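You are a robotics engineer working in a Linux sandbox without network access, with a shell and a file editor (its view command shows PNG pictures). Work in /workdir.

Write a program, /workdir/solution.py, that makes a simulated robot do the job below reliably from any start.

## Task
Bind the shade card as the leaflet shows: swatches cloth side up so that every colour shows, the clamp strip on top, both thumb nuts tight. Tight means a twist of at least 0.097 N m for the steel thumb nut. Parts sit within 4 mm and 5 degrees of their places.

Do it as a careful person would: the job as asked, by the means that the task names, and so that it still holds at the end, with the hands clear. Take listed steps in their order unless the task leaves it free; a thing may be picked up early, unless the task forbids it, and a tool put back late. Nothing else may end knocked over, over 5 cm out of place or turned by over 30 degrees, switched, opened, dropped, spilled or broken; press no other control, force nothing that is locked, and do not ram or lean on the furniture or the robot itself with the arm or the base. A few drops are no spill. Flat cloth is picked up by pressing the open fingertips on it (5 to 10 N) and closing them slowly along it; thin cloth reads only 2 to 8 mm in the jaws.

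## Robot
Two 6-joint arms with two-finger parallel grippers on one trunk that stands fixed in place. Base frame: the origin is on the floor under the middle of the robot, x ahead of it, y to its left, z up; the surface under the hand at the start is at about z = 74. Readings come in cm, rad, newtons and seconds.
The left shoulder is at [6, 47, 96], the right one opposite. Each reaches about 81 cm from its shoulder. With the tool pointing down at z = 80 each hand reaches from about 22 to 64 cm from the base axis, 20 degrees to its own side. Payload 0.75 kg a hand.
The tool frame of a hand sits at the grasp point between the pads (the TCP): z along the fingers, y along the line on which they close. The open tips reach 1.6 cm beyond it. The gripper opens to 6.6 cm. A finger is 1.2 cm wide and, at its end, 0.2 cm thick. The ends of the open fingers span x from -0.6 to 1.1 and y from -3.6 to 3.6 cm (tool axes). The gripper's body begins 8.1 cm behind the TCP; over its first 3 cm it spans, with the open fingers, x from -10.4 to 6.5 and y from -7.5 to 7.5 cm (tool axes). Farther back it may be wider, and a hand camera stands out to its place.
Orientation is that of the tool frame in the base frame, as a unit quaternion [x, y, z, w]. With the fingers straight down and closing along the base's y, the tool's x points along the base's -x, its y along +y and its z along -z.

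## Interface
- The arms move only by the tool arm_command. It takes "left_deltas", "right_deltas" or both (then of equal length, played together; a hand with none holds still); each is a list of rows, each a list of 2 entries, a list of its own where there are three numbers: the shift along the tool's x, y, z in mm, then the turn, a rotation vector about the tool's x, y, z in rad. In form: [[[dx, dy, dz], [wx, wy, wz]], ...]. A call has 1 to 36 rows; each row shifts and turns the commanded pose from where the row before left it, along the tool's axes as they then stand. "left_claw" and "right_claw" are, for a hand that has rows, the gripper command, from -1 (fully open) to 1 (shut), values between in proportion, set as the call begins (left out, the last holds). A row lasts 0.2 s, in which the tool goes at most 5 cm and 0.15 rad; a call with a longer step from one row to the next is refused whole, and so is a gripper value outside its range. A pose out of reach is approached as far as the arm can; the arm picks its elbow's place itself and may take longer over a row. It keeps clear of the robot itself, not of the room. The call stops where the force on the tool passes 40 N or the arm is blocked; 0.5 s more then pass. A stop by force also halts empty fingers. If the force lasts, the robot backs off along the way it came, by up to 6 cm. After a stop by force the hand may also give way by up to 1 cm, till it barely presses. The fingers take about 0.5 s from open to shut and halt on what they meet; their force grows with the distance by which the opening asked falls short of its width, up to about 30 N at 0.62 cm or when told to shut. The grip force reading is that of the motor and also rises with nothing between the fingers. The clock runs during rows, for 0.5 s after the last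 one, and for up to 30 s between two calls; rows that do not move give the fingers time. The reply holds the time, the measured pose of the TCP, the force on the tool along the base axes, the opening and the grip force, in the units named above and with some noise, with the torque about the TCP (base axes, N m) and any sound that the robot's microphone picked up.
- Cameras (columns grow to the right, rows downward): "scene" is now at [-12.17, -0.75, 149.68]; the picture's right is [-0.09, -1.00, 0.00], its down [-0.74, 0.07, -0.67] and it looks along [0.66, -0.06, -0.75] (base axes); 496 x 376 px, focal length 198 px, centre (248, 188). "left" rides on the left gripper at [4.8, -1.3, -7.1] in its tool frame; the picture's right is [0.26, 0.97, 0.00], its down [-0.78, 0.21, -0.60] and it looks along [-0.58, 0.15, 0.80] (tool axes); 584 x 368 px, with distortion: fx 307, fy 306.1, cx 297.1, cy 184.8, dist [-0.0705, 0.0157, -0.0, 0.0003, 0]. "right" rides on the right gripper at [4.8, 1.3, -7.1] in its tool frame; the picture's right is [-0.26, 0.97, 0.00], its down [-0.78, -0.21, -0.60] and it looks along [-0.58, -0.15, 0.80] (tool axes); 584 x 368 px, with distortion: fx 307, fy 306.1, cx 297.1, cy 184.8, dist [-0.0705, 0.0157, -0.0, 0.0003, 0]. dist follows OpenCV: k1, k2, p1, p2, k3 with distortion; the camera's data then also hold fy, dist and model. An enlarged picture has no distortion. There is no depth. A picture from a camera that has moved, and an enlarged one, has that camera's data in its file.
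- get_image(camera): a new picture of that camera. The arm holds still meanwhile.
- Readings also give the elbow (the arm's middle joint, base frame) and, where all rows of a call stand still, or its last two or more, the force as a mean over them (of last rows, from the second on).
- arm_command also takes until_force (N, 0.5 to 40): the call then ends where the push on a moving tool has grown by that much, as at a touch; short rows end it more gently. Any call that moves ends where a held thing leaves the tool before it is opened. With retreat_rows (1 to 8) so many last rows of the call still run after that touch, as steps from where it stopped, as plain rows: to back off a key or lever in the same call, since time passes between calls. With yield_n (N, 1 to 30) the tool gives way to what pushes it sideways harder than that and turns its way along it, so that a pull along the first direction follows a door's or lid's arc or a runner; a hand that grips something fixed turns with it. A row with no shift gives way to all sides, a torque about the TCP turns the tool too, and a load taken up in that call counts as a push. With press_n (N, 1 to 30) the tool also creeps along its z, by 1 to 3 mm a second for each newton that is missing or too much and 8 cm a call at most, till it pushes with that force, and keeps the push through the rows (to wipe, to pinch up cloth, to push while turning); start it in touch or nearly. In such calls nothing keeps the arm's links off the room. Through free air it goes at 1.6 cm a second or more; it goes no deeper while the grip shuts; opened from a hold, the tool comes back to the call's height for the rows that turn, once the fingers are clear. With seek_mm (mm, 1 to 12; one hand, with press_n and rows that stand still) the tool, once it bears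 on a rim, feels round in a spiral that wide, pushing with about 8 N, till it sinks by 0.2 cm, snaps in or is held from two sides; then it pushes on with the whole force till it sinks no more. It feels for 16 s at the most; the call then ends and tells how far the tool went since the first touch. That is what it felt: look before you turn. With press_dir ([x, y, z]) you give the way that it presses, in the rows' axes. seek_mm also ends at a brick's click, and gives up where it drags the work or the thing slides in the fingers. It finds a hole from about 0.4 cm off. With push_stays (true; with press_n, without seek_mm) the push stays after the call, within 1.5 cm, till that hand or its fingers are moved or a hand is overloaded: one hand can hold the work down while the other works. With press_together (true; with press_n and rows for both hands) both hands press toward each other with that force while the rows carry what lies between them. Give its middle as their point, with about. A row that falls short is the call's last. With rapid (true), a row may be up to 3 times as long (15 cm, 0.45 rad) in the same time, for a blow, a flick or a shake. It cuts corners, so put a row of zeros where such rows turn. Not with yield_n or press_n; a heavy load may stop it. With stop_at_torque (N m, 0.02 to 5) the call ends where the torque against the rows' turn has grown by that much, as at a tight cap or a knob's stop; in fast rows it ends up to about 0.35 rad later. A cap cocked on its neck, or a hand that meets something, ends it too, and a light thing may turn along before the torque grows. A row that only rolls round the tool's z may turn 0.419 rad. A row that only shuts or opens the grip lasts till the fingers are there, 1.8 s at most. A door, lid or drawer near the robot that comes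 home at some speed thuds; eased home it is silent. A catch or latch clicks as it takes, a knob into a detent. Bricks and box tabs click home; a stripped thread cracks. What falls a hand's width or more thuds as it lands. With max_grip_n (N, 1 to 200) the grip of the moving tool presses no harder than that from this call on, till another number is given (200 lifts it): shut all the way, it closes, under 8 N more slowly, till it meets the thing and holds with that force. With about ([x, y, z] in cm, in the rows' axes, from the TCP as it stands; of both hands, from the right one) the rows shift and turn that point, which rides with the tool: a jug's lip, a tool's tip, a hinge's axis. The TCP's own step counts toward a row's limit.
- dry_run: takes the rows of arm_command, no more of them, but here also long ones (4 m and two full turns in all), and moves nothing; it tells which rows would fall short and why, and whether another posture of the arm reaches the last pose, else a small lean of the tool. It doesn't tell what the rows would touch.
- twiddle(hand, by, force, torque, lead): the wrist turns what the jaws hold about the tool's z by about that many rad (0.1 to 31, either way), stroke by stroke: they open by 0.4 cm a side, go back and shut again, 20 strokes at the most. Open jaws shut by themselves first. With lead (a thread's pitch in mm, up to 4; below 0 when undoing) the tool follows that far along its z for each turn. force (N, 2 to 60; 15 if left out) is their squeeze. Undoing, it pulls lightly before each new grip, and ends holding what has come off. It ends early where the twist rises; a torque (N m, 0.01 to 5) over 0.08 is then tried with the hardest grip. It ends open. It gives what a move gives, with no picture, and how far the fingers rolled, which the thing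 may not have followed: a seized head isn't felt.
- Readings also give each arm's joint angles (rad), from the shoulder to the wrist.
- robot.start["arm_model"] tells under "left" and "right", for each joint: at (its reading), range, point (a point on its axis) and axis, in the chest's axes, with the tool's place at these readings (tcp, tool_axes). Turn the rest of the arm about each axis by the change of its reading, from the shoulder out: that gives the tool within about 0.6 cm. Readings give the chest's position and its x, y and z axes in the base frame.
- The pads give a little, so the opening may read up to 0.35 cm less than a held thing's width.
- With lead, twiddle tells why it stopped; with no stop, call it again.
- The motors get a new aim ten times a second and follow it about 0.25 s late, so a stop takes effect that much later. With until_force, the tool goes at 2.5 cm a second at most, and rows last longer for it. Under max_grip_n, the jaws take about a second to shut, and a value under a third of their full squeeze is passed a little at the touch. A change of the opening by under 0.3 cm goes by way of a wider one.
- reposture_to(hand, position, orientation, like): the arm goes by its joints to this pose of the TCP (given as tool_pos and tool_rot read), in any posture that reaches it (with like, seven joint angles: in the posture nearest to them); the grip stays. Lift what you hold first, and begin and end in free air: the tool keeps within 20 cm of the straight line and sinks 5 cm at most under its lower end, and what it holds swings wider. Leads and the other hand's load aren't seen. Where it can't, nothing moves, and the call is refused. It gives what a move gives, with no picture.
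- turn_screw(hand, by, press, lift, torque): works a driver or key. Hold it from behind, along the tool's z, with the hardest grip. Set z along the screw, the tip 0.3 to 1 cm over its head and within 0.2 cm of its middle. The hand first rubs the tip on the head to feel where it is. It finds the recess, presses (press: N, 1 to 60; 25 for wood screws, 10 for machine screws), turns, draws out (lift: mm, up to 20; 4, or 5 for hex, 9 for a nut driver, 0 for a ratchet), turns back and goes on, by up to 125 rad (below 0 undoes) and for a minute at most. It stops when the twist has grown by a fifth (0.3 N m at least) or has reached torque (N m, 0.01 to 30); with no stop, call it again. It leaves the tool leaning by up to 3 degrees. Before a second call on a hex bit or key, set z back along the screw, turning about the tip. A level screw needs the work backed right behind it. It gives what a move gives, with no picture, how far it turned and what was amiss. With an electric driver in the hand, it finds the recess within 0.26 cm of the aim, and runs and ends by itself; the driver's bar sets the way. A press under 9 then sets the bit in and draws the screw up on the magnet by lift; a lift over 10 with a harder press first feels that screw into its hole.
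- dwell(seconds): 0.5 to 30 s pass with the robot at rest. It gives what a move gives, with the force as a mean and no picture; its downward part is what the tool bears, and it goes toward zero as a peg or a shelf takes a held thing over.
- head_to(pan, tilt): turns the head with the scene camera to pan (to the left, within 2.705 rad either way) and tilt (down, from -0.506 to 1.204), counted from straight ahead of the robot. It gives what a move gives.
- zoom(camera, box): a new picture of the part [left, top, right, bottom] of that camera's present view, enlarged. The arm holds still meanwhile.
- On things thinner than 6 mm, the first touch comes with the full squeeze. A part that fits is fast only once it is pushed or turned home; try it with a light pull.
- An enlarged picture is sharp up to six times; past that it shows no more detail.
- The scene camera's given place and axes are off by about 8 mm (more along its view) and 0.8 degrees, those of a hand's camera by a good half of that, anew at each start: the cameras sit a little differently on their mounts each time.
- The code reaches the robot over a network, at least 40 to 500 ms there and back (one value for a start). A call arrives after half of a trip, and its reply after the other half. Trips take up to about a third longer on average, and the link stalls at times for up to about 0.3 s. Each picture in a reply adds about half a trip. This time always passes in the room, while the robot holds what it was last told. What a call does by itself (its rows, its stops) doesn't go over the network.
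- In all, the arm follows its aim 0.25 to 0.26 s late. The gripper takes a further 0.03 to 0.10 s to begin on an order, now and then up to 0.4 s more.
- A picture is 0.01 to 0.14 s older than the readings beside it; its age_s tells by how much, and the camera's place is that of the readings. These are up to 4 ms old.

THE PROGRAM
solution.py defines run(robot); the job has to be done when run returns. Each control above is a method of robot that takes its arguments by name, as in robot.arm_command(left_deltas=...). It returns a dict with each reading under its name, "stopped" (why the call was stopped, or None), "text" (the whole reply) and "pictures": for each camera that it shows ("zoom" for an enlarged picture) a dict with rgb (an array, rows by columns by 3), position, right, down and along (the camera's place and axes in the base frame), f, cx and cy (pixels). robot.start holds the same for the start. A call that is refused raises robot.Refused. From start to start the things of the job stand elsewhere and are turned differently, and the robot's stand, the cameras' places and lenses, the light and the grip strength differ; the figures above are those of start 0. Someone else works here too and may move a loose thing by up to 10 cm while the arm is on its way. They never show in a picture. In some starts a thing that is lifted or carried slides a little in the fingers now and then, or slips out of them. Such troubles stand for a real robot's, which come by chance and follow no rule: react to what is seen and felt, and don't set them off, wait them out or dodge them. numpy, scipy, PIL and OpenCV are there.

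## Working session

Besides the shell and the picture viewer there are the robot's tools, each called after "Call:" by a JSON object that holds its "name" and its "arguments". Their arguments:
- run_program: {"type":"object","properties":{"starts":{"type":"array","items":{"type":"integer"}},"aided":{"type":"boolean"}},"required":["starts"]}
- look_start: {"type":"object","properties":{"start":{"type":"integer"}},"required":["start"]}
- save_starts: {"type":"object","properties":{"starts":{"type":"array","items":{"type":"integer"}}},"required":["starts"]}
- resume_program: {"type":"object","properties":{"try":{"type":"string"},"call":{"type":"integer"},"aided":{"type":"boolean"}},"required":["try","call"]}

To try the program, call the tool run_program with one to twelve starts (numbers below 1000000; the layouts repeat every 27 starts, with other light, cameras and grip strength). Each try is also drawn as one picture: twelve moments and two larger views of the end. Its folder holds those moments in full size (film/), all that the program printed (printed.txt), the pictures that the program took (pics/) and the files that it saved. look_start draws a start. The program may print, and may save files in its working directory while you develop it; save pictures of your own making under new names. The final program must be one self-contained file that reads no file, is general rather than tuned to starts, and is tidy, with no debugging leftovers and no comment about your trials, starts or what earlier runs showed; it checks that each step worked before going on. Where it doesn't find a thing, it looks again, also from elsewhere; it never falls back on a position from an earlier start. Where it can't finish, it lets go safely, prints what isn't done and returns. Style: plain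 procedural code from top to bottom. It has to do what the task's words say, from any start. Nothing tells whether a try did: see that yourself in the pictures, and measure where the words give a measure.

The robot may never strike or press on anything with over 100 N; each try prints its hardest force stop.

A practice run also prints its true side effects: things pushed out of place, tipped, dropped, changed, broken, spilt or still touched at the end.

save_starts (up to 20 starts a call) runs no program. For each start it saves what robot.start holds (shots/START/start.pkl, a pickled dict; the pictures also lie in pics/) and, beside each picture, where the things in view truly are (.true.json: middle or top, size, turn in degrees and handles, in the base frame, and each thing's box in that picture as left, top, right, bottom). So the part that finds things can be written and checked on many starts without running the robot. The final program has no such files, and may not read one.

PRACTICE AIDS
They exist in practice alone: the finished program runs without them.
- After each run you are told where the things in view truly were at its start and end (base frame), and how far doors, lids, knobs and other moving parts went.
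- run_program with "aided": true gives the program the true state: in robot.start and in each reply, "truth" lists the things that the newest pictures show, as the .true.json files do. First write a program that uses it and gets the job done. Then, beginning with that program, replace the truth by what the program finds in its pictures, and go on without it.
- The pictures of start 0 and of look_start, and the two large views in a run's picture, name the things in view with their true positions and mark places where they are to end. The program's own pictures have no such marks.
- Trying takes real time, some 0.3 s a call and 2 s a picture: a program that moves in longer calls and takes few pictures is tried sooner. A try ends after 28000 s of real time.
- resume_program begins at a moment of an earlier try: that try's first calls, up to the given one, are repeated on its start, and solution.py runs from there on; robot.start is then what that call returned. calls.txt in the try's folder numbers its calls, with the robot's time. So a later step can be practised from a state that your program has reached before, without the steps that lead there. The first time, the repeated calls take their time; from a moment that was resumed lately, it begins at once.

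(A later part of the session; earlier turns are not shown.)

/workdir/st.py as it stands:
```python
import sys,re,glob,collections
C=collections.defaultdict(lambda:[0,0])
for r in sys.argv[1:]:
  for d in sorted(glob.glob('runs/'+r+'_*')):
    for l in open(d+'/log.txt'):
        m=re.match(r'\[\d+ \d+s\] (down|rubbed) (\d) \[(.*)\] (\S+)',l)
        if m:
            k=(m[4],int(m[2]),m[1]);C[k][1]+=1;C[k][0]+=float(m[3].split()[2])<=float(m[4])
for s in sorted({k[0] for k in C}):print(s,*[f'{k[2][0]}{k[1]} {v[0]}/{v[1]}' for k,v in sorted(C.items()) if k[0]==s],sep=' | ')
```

```bash
cd /workdir; cat src/p8_nuts.py src/p9_run.py
```

```text
# ---------------------------------------------------------------- fetching the nuts

def other_nuts(name):
    loose = [T for key, T in S["things"].items() if key in NUTS and key != name]
    return [T[:3, 3] for T in loose + [nut_seat(S["things"]["base"], side) for side in S["tight"]]]


def apart_from(point, others, distance):
    return all(norm(point[:2] - other[:2]) > distance for other in others)


def guess_nuts():
    """Take the likeliest spots in the scene camera's pictures for the nuts, until a hand has a closer look."""
    spots = steel_spots(overview())
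    for name in NUTS:
        for score, point in spots:
            if name not in S["things"] and score > 0.25 and apart_from(point, other_nuts(name), 1.3):
                S["things"][name] = shift(*point)
                log("guess", name, score, point)  #D


def off_the_board(point):
    """The level direction out over the board's edge that is nearest to a point."""
    x, y, _ = apply(inv(S["things"]["board"]), point)
    ahead = abs(x) - BOARD_BOX[1] > abs(y) - BOARD_BOX[3]
    return S["things"]["board"][:3, :3] @ ((np.sign(x), 0, 0) if ahead else (0, np.sign(y), 0))


def see_nut(hand, name, point, radius):
    """Look for a nut about a point with the hand camera. Returns how far from it the nut is; far, if none shows.

    A nut's ends look alike, so its top is kept track of. One that has tumbled off the board has its top outward.
    """
    S["things"].pop(name, None)
    T = locate_nut(photo(hand, point + corners(square(radius + 1.2))), point, radius)
    if T is None or not apart_from(T[:3, 3], other_nuts(name), 1):
        return np.inf
    if T[:3, 2] @ (3 * S["tops"].get(name, 0) + off_the_board(point) + (0, 0, 1)) < 0:
        T = T @ np.diag([1, -1, -1, 1])
    S["things"][name], S["tops"][name] = T, T[:3, 2]
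    return norm(T[:2, 3] - point[:2])


def visit_nut(name, point):
    hand = nearest_hand(point)
    return not hover(hand, point, 6) and see_nut(hand, name, point, 2.5) < np.inf


def search_nut(name):
    """Look for a nut where it was, then wherever a camera shows steel."""
    last_seen = S["things"][name][:3, 3] if name in S["things"] else None
    if last_seen is not None and visit_nut(name, last_seen):
        return
    tried = other_nuts(name)
    for pictures in looks(last_seen):
        for score, point in steel_spots(pictures)[:4]:
            log("spot", score, point)  #D
            if score > 0.11 and apart_from(point, tried, 1.3):
                if visit_nut(name, point):
                    return
                tried.append(point)
    give_up(f"the {name} is not in sight")


def stands(nut):
    return tilt_of(nut) < 30 * DEG


def nut_grasp(point, heading, lean):
    """The tool's pose with a nut's middle, at that point, between the fingertips."""
    return level(*point, heading) @ leaning(lean) @ shift(*-NUT_IN_HAND[:3, 3])


def free_places(name, avoid):
    """Bare level places for a nut, with room for the fingers, clear of some poses of the base."""
    x, y = np.mgrid[PLATFORM_X + 11:56:2, -36:37:2].reshape(2, -1)
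    points = np.column_stack([x, y, 0 * x])
    points[:, 2] = ground(points)
    free = skyline(points, 3, [name]) - skyline(points, -3, [name]) < 0.1
    free &= (skyline(points, 0, [name]) < points[:, 2] + 0.1) & (gaps(avoid, points).min(0) > 5.5)
    return points[free] + (0, 0, NUT_HEIGHT / 2)


def nut_picks(nut):
    """Ways to take a nut: cost, hand, tool pose, and the lean with which it is to be set down again.

    A nut that is not top up is tipped by a quarter turn on the way; any other way to take it costs 3 or more.
    """
    top, lying, picks = nut[:3, 2], abs(nut[2, 2]) < 0.5, []
    for turn in range(0, 360, 15):
        for lean in (0, 8, -8, 15, -15, 28, -28, 36, -36, -44, -51):
            tipped = abs(lean) > 30 and (turn == 180 * (lean > 0) if lying else top[2] < 0)
            askew = lying * abs((turn + 45) % 90 - 45) / 15
            cost = (90 - abs(lean)) * DEG if tipped else abs(lean) * DEG + askew + 3 * (not stands(nut))
            last = (34 if lean < 0 else -48) if tipped else lean
            grasp = nut_grasp(nut[:3, 3], np.arctan2(top[1], top[0]) + turn * DEG, lean * DEG)
            picks += [(cost + 0.3 * (lean < -20) + abs(aside), hand, grasp @ shift(aside), last * DEG)
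                      for hand in HANDS for aside in (0, -0.35, 0.35) if abs(lean) < 20 or not aside]
    return picks


def choose_nut_pick(name, picks):
    """The best way to take a nut, where there also has to be room for the last look at it."""
    return choose(picks, NUT_OPENING, [name], lambda T: tightness(backed_off(T, 4), NUT_OPENING + 1.5, [name]))


def choose_nut_place(hand, name, lean, nut, pick, avoid):
    """The option for setting down a nut that was taken with the tool at pick, or None.

    It costs 4 or more where the nut cannot be tipped further, or where the hand that turns it cannot stand upright.
    """
    turner = nut_hand(avoid[-1]) or "right"

    def detour(T):
        placed = T @ inv(pick) @ nut
        if stands(placed):
            return 4 * (joint_room(turner, [upright_over(turner, placed[:3, 3])])[0] < 0.4)
        for turn in (-8 * DEG, 8 * DEG):
            ways = nut_picks(pose(rot_z(turn) @ placed[:3, :3], placed[:3, 3]))
            onward = choose_nut_pick(name, [way for way in ways if way[0] < 1.3])
            if onward is None or onward[0] > 1.3:
                return 4
        return 0

    return choose([(0.03 * norm(place - nut[:3, 3]) + 0.002 * abs(turn), hand,
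                    nut_grasp(place, outward(hand, place) + turn * DEG, lean))
                   for place in free_places(name, avoid) for turn in range(-150, 181, 30)], NUT_OPENING, [name], detour)


def plan_nut_move(name, avoid):
    """The next step in getting a nut top up under the hand that turns it: hand, pick pose, place pose."""
    nut = S["things"][name]
    picks, best = nut_picks(nut), (np.inf,)
    while True:
        pick = choose_nut_pick(name, picks)
        if pick is None or pick[0] >= best[0]:
            break
        cost, hand, T, lean = pick
        place = choose_nut_place(hand, name, lean, nut, T, avoid)
        if place:
            best = min(best, (cost + 1.2 * (place[0] >= 4), hand, T, place[2]), key=lambda plan: plan[0])
        picks = [other for other in picks if other[1::2] != pick[1::2]]
    return best[1:] or give_up(f"the {name} cannot be taken where it lies")


def holds_nut(width):
    return abs(width - 2 * NUT_R + 0.1) < 0.35


def take_nut(hand, name, T):
    """Take a nut with the tool at T, or where a closer look corrects that to. Returns whether it is held."""
    before = S["things"][name]
    grasp = shift(*-before[:3, 3]) @ T
    use(hand)
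    if travel(hand, backed_off(T, 4), width=NUT_OPENING + 1.5) or see_nut(hand, name, before[:3, 3], 1.5) > 1.5:
        return False
    if abs(S["things"][name][:3, 2] @ before[:3, 2]) < np.cos(20 * DEG):
        return False
    T = shift(*S["things"][name][:3, 3]) @ grasp
    glide(hand, shift(z=1.5) @ T, width=NUT_OPENING)
    settle(hand, T, within=0.1, tries=3)
    log("at nut", to_vector(inv(T) @ tool(hand)))  #D
    if norm((tool(hand) - T)[:3, 3]) < 0.35 and holds_nut(grip(hand, 0)):
        del S["things"][name]
        return True
    S["missed"].append(T)
    let_go(hand, NUT_OPENING)
    return False


def release_nut(hand, name):
    S["things"][name] = shift(*apply(tool(hand), NUT_IN_HAND[:3, 3]))
    let_go(hand, NUT_OPENING + 1)


def set_nut_down(hand, name, T):
    if holds_nut(opening(hand)):
        travel(hand, shift(z=1) @ T, load=NUT_IN_HAND[:3, 3] + (0, 0, 1))
    if holds_nut(opening(hand)):
        glide(hand, shift(z=-0.2) @ T, step=0.25)
        glide(hand, tool(hand), rest=0)
    release_nut(hand, name)


def move_nut(name, avoid):
    hand, pick, place = plan_nut_move(name, avoid)
    log("move nut", hand, pick, place)  #D
    if take_nut(hand, name, pick):
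        S["tops"][name] = place[:3, :3] @ pick[:3, :3].T @ S["tops"][name]
        set_nut_down(hand, name, place)
        S["missed"].append(place)  # should the nut need moving again, another place is to be tried


def set_nut_aside(hand, name):
    glide(hand, shift(z=2) @ tool(hand), step=0.4)
    nut = tool(hand) @ NUT_IN_HAND @ pose(rot_y(np.pi * (S["tops"][name][2] < 0)), (0, 0, 0))
    place = choose_nut_place(hand, name, 0, nut, tool(hand), [S["things"]["base"]])
    if place is None:
        give_up(f"there is no place to set the {name} down")
    set_nut_down(hand, name, place[2])


def clear_nuts_off(sweep):
    """Move a nut that is in the way of the base as it goes through some poses. Returns whether there was one."""
    for name in NUTS:
        if sweep and name in S["things"] and gaps(sweep, S["things"][name][None, :3, 3]).min() < NUT_R + 2:
            if visit_nut(name, S["things"][name][:3, 3]):
                move_nut(name, [S["things"]["base"]] + sweep)
            return True
    return False


def fetch_nut(hand, name):
    """Get a nut into the upright hand, on the tool's axis. Returns whether it is there."""
    nut = S["things"][name]
    away = outward(hand, nut[:3, 3])
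    options = [(0.001 * abs(turn), hand, nut_grasp(nut[:3, 3], away + np.pi + turn * DEG, 0))
               for turn in range(-150, 151, 15)]
    upright = choose(options, NUT_OPENING, [name]) if stands(nut) else None
    if upright is None:
        move_nut(name, [S["things"]["base"]])
    return upright is not None and take_nut(hand, name, upright[2])


# ---------------------------------------------------------------- screwing the nuts on

def locate_gripped_nut(picture, near, radius, spread):
    """The pose of an upright nut between the fingers, or None."""
    bare = dict(picture, free=np.ones_like(picture["free"]))
    T, agreement = refine_nut(bare, outline_match(bare, near, face_edges(), radius, 24)[1], spread, 0.12)
    log("gripped nut", agreement, (T - near)[:3, 3], tilt_of(T) / DEG, [(t["centre"][2], t["yaw"], t["tilt"]) for t in _D["nuts"]])  #D
    return T if agreement > 0.5 else None


def start_nut(hand, name, side):
    """Slip the held nut over the tip of a post. Returns whether it sits there; if not, it is set aside again."""
    base = S["things"]["base"]
    heading = min((heading_of(base), heading_of(base) + np.pi),
                  key=lambda heading: abs(motor_angles(hand, nut_grasp(base[:3, 3], heading, 0))[5]))

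    def on_tip():
        return nut_grasp(apply(post_top(S["things"]["base"], side), (0, 0, NUT_HEIGHT / 2)), heading, 0)

    for _ in range(3):
        travel(hand, shift(z=0.8) @ on_tip() @ shift(-2.4), load=(0, 0, 2))
        if not holds_nut(opening(hand)):
            release_nut(hand, name)
            return False
        picture = photo(hand, np.vstack([apply(S["things"]["base"], corners((-1.5, 1.5, -3.5, 3.5), POST_HEIGHT)),
                                         apply(tool(hand) @ NUT_IN_HAND, corners(square(1.3), NUT_HEIGHT / 2))]))
        base = locate_posts(picture, S["things"]["base"], 1.3)
        nut = locate_gripped_nut(picture, picture["tool"] @ NUT_IN_HAND, 0.6, [0.3, 0.1, 0.2, 0.02, 0.1, 0.001])
        if base is None or nut is None:
            S["base seen by"] = None
            break
        S["things"]["base"], S["base seen by"] = base, hand
        off_centre = (inv(picture["tool"]) @ nut - NUT_IN_HAND)[:3, 3]
        if norm(off_centre) > 0.42 or tilt_of(nut) > 5 * DEG:
            break
        touching = on_tip() @ shift(*-off_centre)
        glide(hand, shift(z=0.8) @ touching, shift(z=0.3) @ touching, step=0.6)
        settle(hand, shift(z=0.25) @ touching, within=0.05)
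        log("over", to_vector(inv(touching) @ tool(hand)))  #D
        if work_down(hand, shift(z=-0.8) @ touching, 0.5, 3) and holds_nut(opening(hand)):
            nut = sight_nut_on_post(hand, side)
            if nut is not None and nut[2] < post_top(base, side)[2, 3] + NUT_HEIGHT / 2 - 0.22:
                return True
    set_nut_aside(hand, name)
    return False


def sight_nut_on_post(hand, side):
    """The middle of the nut on a post, or None."""
    seat = nut_seat(S["things"]["base"], side)
    picture = photo(hand, apply(seat, corners(square(2), 1)))
    nut = locate_gripped_nut(picture, shift(z=0.2) @ seat, 1.1, [1, 1, 1, 0.01, 0.01, 0.001])
    return nut[:3, 3] if nut is not None and norm((nut - seat)[:3, 3]) < 1.4 else None


def rolled(hand, point, angle):
    """The upright tool round a nut at that point, with the wrist rolled clockwise by that angle from its middle."""
    T = nut_grasp(point, 0, 0)
    return nut_grasp(point, SIDE[hand] * motor_angles(hand, T)[5] - angle, 0)


def grip_afresh(hand, side, angle):
    """Open, roll the wrist to that angle and take hold of the nut on a post. Returns the nut's middle, or None."""
    seat = nut_seat(S["things"]["base"], side)[:3, 3]
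    if norm(apply(tool(hand), NUT_IN_HAND[:3, 3]) - seat) > 1.5:
        use(hand)
        travel(hand, rolled(hand, seat + (0, 0, 2), angle), width=NUT_OPENING)
    else:
        grip(hand, NUT_OPENING)
        back = angle - SIDE[hand] * read_angles(hand)[5]
        send(hand, [S["command"][hand] @ level(0, 0, 0, back * part) for part in (1 / 3, 2 / 3, 1)])
    nut = sight_nut_on_post(hand, side)
    if nut is None:
        return None
    settle(hand, rolled(hand, (*nut[:2], apply(tool(hand), NUT_IN_HAND[:3, 3])[2]), angle), within=0.7, tries=1)
    settle(hand, rolled(hand, (*nut[:2], seat[2]), angle), within=0.1, tries=3)
    return nut if holds_nut(grip(hand, 0)) else None


def run_down(hand, side):
    """Turn a nut down its post, stroke by stroke. Returns whether it is "seated", "spinning" in place or "unseen"."""
    seat, heights = nut_seat(S["things"]["base"], side)[:3, 3], []
    while True:
        nut = grip_afresh(hand, side, -STROKE)
        if nut is None:
            return "unseen"
        heights.append(nut[2])
        if len(heights) > 4 and heights[-5] - heights[-1] < 0.1:
            return "spinning"
        drift = (nut - seat) * (1, 1, 0)
        path = [rolled(hand, seat + drift * (1 - part), STROKE * (2 * part - 1)) for part in np.arange(1, 41) / 40]
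        if "torque" in (follow(hand, path, rest=0, stop_at_torque=TWIST / 2) or ""):
            return "seated"


def twist_tight(hand, side):
    """Twist a seated nut on, in steps so small that the wrist never swings back. Returns whether it is tight."""
    passed = 0
    for onward in np.arange(6) * 0.28:  # the pads hold better on some parts of the knurl than on others
        nut = grip_afresh(hand, side, onward - STROKE)
        if nut is None or nut[2] > nut_seat(S["things"]["base"], side)[2, 3] + 0.33:
            return False
        for _ in range(7):
            send(hand, [S["command"][hand] @ NUT_IN_HAND @ level(0, 0, 0, -0.05) @ inv(NUT_IN_HAND)])
            log("twist", S["reading"][hand + "_wrist_torque"][2], opening(hand), S["reading"][hand + "_gripper_force"])  #D
            if not holds_nut(opening(hand)):
                break
            passed += S["reading"][hand + "_wrist_torque"][2] >= TWIST
            if passed == 2:
                return True
    return False


def screw_nut(name, side):
    """Put a nut on its post and make it tight; of one that has been made tight, make sure that it still is."""
    state, doubts = "seated" if side in S["tight"] else "loose", 0
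    for _ in range(14):
        bring_base_near()
        hand = nut_hand(S["things"]["base"])
        if state == "loose":
            search_nut(name)
            if norm((S["things"][name] - nut_seat(S["things"]["base"], side))[:3, 3]) < 0.9:
                del S["things"][name]
            elif not (fetch_nut(hand, name) and start_nut(hand, name, side)):
                continue
        if state != "seated":
            state = run_down(hand, side)
        log("nut", name, state)  #D
        if state == "spinning":  # a nut takes the thread with one end only
            state, S["tops"][name] = "loose", -S["tops"][name]
            set_nut_aside(hand, name)
            continue
        tight = state == "seated" and twist_tight(hand, side)
        let_go(hand, NUT_OPENING)
        if tight:
            S["tight"].add(side)
            return
        S["tight"].discard(side)
        S["base seen by"], doubts = None, doubts + 1
        state = "loose" if state == "unseen" and doubts % 2 == 0 else "started"
        if doubts == 7:
            break
    give_up(f"the {name} does not go on tight")
# ---------------------------------------------------------------- the job

def clear_hands():
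    """Lower and let go of whatever a hand still holds, and take both hands aside."""
    for hand in HANDS:
        if S["reading"][hand + "_gripper_force"] > 8:
            fingers = apply(tool(hand), hand_points(opening(hand))[0])
            drop = (fingers[:, 2] - skyline(fingers, 3)).min() - 0.4
            glide(hand, shift(z=-max(drop, 0)) @ tool(hand), step=0.5)
            let_go(hand)
        park(hand)


def run(robot):
    begin(robot)
    try:
        survey()
        guess_nuts()
        mark("cal")  #D
        for name in ORDER:
            bind_card(name)
        mark("cards")  #D
        for turn in (0, 1, 0):  # the first nut is gone over again once the second has settled the stack
            screw_nut(NUTS[turn], POSTS[turn])
        print("The shade card is bound and both nuts are tight.")
    except Exception as trouble:
        log(traceback.format_exc())  #D
        left = [name for name in ORDER if name not in S["stack"]]
        left += [name for name, side in zip(NUTS, POSTS) if side not in S["tight"]]
        print(f"Stopped: {trouble}. Not done: {', '.join(left)}.")
    clear_hands()
```

```bash
cd /workdir; sed -n '203,317p' runs/031_start137/log.txt | cut -c1-140; for r in 028 029 030; do python st.py $r; done
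```

```text
[350 880s] laid [ 0.09 -0.09  0.19 -0.03  0.29 -0.16]
[350 880s] MARK cards
[352 886s] nut standing 0.28 0.47 [ 36.64 -36.86  72.84] h-0.0 t0.1
[352 886s] nut lying 0.66 [ 36.83 -35.97  74.75] 0.00
[352 886s] move nut right [ 37.13 -35.97  75.95] h180.0 t180.0 [ 33.1  -33.98  75.9 ] h-4.6 t180.0
[354 893s] nut standing 0.27 0.39 [ 36.42 -36.04  73.67] h0.0 t0.1
[354 893s] nut lying 0.76 [ 36.81 -36.03  74.75] 0.00
[358 900s] at nut [-0.13 -0.05 -0.06  0.15 -0.16  0.17]
[360 904s] STOP arm_command stopped in row 10 (right hand): the held thing left the tool; the commanded pose is now the measured one
[366 916s] nut standing 0.31 0.36 [ 36.93 -36.33  73.79] h0.0 t0.0
[366 916s] nut lying 0.68 [ 37.   -36.39  74.75] 11.00
[366 916s] move nut right [ 36.71 -36.45  75.95] h11.0 t180.0 [ 33.36 -36.3   75.9 ] h81.9 t180.0
[368 921s] nut standing 0.27 0.33 [ 36.91 -36.31  73.72] h-0.0 t0.0
[368 921s] nut lying 0.67 [ 37.03 -36.33  74.75] 11.00
[372 928s] at nut [-0.09 -0.03  0.01  0.04 -0.04  0.23]
[381 954s] nut standing 0.24 0.45 [ 33.46 -36.25  73.9 ] h0.0 t0.0
[381 954s] nut lying 0.55 [ 33.59 -35.98  74.75] 86.00
[381 954s] move nut right [ 33.63 -35.36  75.82] h86.0 t136.0 [40.59  9.57 76.73] h28.2 t146.0
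[383 960s] nut standing 0.13 0.22 [ 32.98 -39.75  73.63] h-0.0 t0.3
[383 960s] nut lying 0.36 [ 33.7  -36.24  74.75] 79.00
[385 964s] at nut [-0.02  0.02 -0.05  0.24 -0.   -0.  ]
[395 999s] nut standing 0.95 0.97 [41.44 10.59 75.84] h-0.0 t0.1
[397 1006s] nut standing 0.93 0.98 [41.5  10.58 75.84] h-0.0 t0.1
[401 1012s] at nut [ 0.25  0.11 -0.08 -0.05  0.34  0.09]
[404 1019s] tips [0.67 0.42] [ 0.38  0.13 -0.09  0.    0.   -0.66]
[404 1019s] gripped nut 0.97 [ 0.04 -0.27 -0.03] 0.26 [(79.8, 58.0, 180)]
[409 1028s] over [-0.01  0.05 -0.06  0.2   0.19  0.04]
[410 1030s] down 0 [-0.16 -0.15  0.74 -0.18  0.24 -0.12] 0.50
[411 1038s] rubbed 0 [-0.48 -0.18  0.65 -0.57  0.83  0.2 ] 0.50
[414 1043s] down 1 [-0.09  0.06  0.72 -0.16  0.57  0.11] 0.50
[415 1051s] rubbed 1 [ 0.05  0.06  0.04 -0.1  -0.   -0.3 ] 0.50
[416 1051s] gripped nut 0.36 [ 0.08 -0.18 -0.36] 0.31 [(78.4, 71.0, 171)]
[418 1054s] tips [0.69 0.36] [0.36 0.07 0.04 0.   0.   0.21]
[418 1054s] gripped nut 1.00 [ 0.04 -0.21  0.07] 9.15 [(79.9, 72.0, 171)]
[427 1081s] nut standing 0.95 1.00 [41.47 10.5  75.85] h0.0 t0.0
[429 1088s] nut standing 0.93 0.95 [41.51 10.45 75.83] h0.0 t0.1
[433 1095s] at nut [ 0.09  0.17 -0.12  0.15 -0.11  0.2 ]
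[436 1102s] tips [0.72 0.37] [-0.  0.  0.  0.  0. -0.]
[436 1102s] gripped nut 0.89 [ 0.02 -0.1  -0.02] 0.41 [(79.9, -142.0, 180)]
[441 1110s] over [-0.06 -0.07 -0.21  0.13  0.1  -0.09]
[442 1113s] down 0 [-0.15  0.04  0.11 -0.26  0.17 -0.09] 0.50
[443 1113s] gripped nut 0.97 [ 0.02 -0.09  0.07] 0.12 [(78.4, -155.0, 179)]
[446 1117s] gripped nut 0.98 [ 0.02 -0.   -0.3 ] 0.07 [(78.0, -155.0, 180)]
[455 1142s] gripped nut 1.00 [ 0.09  0.06 -0.3 ] 0.08 [(78.0, -121.0, 180)]
[462 1164s] gripped nut 0.95 [ 0.12 -0.   -0.3 ] 0.01 [(78.0, -88.0, 180)]
[471 1190s] gripped nut 0.98 [ 0.02  0.03 -0.3 ] 0.01 [(78.0, -50.0, 180)]
[480 1212s] gripped nut 1.00 [ 0.06  0.06 -0.31] 0.05 [(78.0, -17.0, 180)]
[483 1217s] nut first nut spinning
[491 1233s] nut standing 0.96 0.97 [29.72 22.09 74.64] h0.0 t0.0
[491 1233s] move nut left [30.17 21.98 75.78] h-13.8 t144.0 [31.51 28.91 75.53] h-96.8 t146.0
[494 1250s] nut standing 0.89 0.97 [29.55 22.07 74.66] h-0.0 t0.2
[498 1256s] at nut [-0.13 -0.15 -0.03 -0.2  -0.14  0.3 ]
[507 1285s] nut standing 0.26 0.36 [31.97 27.98 73.26] h0.0 t0.0
[507 1285s] nut lying 0.61 [32.16 28.32 74.75] 86.00
[507 1285s] move nut left [32.13 27.86 75.9 ] h-94.0 t144.0 [40.92 28.78 76.73] h-58.2 t146.0
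[509 1290s] nut standing 0.16 0.20 [32.1  29.11 73.83] h0.0 t0.2
[509 1290s] nut lying 0.64 [32.14 28.22 74.75] 86.00
[511 1294s] at nut [ 0.03  0.01 -0.   -0.   -0.6  -0.2 ]
[519 1313s] nut standing 0.98 1.00 [42.6  28.23 75.83] h0.0 t0.0
[521 1320s] nut standing 0.95 0.98 [42.65 28.22 75.83] h-0.0 t0.1
[525 1327s] at nut [-0.07 -0.    0.09 -0.02 -0.25  0.15]
[528 1334s] tips [0.71 0.37] [ 0.05 -0.03  0.08  0.    0.   -0.29]
[528 1334s] gripped nut 0.88 [0.02 0.05 0.15] 0.11 [(80.1, 41.0, 1)]
[533 1342s] over [-0.07 -0.04 -0.32  0.05  0.02 -0.01]
[534 1345s] down 0 [-0.12 -0.02  0.09 -0.2  -0.08  0.23] 0.50
[535 1345s] gripped nut 0.98 [ 0.08 -0.03  0.06] 0.06 [(78.5, 37.0, 0)]
[538 1350s] gripped nut 0.98 [0.03 0.03 0.08] 0.08 [(78.5, 37.0, 0)]
[545 1370s] gripped nut 1.00 [0.04 0.19 0.03] 0.08 [(78.4, 72.0, 0)]
[554 1392s] gripped nut 0.98 [ 0.08  0.28 -0.03] 0.05 [(78.3, 116.0, 0)]
[561 1417s] gripped nut 1.00 [ 0.05  0.31 -0.15] 0.08 [(78.2, 162.0, 0)]
[569 1438s] gripped nut 0.98 [ 0.04  0.3  -0.22] 0.10 [(78.2, -153.0, 0)]
[578 1463s] gripped nut 1.00 [ 0.14  0.23 -0.27] 0.10 [(78.1, -108.0, 0)]
[586 1486s] gripped nut 1.00 [-0.01  0.33 -0.33] 0.08 [(78.0, -64.0, 0)]
[590 1503s] STOP arm_command stopped in row 36 (left hand): the torque grew by the amount asked; the commanded pose is now the measured one
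[590 1503s] nut first nut seated
[593 1508s] gripped nut 0.98 [ 0.08  0.46 -0.41] 0.05 [(78.0, 18.0, 0)]
[603 1524s] base candidate [30.71 13.59 75.19] h93.8 t0.0 True 0.96 [-0.76  0.07 -0.01  0.   -0.   -0.01]
[603 1524s] see_base left 0.73
[603 1524s] base [30.71 13.59 75.19] h93.8 t0.0 err [-0.04  0.7  -0.01  0.01 -0.01 -0.16]
[605 1528s] gripped nut 0.94 [-0.11  0.09 -0.25] 0.07 [(78.0, 16.0, 0)]
[610 1537s] STOP arm_command stopped in row 5 (left hand): the torque grew by the amount asked; the commanded pose is now the measured one
[610 1537s] nut first nut seated
[613 1540s] gripped nut 1.00 [-0.02  0.12 -0.25] 0.02 [(78.0, 9.0, 0)]
[618 1548s] twist 0.23 1.38 33.00
[619 1548s] twist 0.20 1.38 33.30
[627 1573s] nut standing 0.98 0.98 [ 67.12 -17.7   75.9 ] h0.0 t0.0
[627 1573s] move nut right [ 66.33 -17.94  76.81] h16.8 t152.0 [41.37  9.17 76.82] h88.2 t152.0
[629 1576s] nut standing 0.96 1.00 [ 67.14 -17.69  75.9 ] h0.0 t0.0
[633 1583s] at nut [-0.14 -0.14  0.04  0.02  0.02  0.12]
[644 1621s] nut standing 0.91 0.94 [41.21 10.51 75.84] h-0.0 t0.1
[646 1628s] nut standing 0.90 0.95 [41.31 10.51 75.82] h-0.0 t0.0
[648 1632s] at nut [-0.07  0.02 -0.12  0.02 -0.07 -0.15]
[651 1638s] tips [0.47 0.81] [ 0.02 -0.12 -0.01 -0.01  0.01 -0.48]
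[651 1638s] gripped nut 0.86 [ 0.01  0.06 -0.12] 0.09 [(78.0, 8.0, 0), (79.8, -20.0, 0)]
[655 1645s] over [ 0.03 -0.   -0.25  0.13  0.12 -0.28]
[656 1647s] down 0 [-0.06  0.07  0.26  0.07  0.13  0.1 ] 0.50
[657 1647s] gripped nut 0.89 [0.02 0.04 0.21] 0.02 [(78.0, 8.0, 0), (78.5, -19.0, 0)]
[660 1652s] gripped nut 0.97 [-0.01  0.12  0.23] 0.07 [(78.0, 8.0, 0), (78.5, -19.0, 0)]
[669 1676s] gripped nut 0.98 [0.24 0.08 0.14] 0.02 [(78.0, 7.0, 0), (78.4, 16.0, 0)]
[678 1697s] gripped nut 0.97 [0.26 0.09 0.11] 0.05 [(78.0, 7.0, 0), (78.3, 49.0, 0)]
[686 1720s] gripped nut 0.98 [0.19 0.15 0.  ] 0.08 [(78.0, 8.0, 0), (78.2, 79.0, 0)]
[693 1743s] gripped nut 0.98 [ 0.17  0.21 -0.06] 0.01 [(78.0, 8.0, 0), (78.2, 123.0, 0)]
[702 1767s] gripped nut 0.98 [ 0.23  0.21 -0.12] 0.10 [(78.0, 8.0, 0), (78.1, 168.0, 0)]
[709 1791s] gripped nut 1.00 [ 0.25  0.3  -0.2 ] 0.04 [(78.0, 8.0, 0), (78.0, -147.0, 0)]
[712 1805s] STOP arm_command stopped in row 34 (left hand): the torque grew by the amount asked; the commanded pose is now the measured one
[712 1805s] nut second nut seated
[715 1809s] gripped nut 0.98 [ 0.23  0.49 -0.27] 0.07 [(78.0, 8.0, 0), (78.0, -42.0, 0)]
[721 1818s] twist 0.16 1.29 32.70
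[722 1819s] twist 0.17 1.29 33.30
[723 1820s] twist 0.21 1.29 33.00
[725 1823s] nut first nut seated
[729 1828s] gripped nut 0.95 [ 0.4   0.62 -0.25] 0.07 [(78.0, 7.0, 0), (78.0, -50.0, 0)]
[733 1834s] twist 0.27 1.35 33.20
[734 1835s] twist 0.28 1.35 32.90
[738 1850s] real 4198.81 cpu 41.92
0.35 | d0 51/83 | r0 29/32 | d1 2/3 | r1 1/1
0.50 | d0 22/26 | r0 2/4 | d1 2/2
0.58 | d0 47/83 | r0 27/36 | d1 1/10 | r1 0/9 | d2 0/9 | r2 0/9 | d3 0/9 | r3 0/9
0.35 | d0 53/74 | r0 18/21 | d1 2/3 | r1 0/1
0.50 | d0 16/23 | r0 5/7 | d1 0/2 | r1 0/2 | d2 0/2 | r2 2/2
0.58 | d0 59/73 | r0 11/14 | d1 2/3 | r1 0/1 | d2 1/1
0.35 | d0 41/44 | r0 3/3
0.50 | d0 8/15 | r0 3/7 | d1 2/4 | r1 1/2 | d2 0/1 | r2 0/1
0.58 | d0 35/44 | r0 7/9 | d1 1/2 | r1 1/1
```

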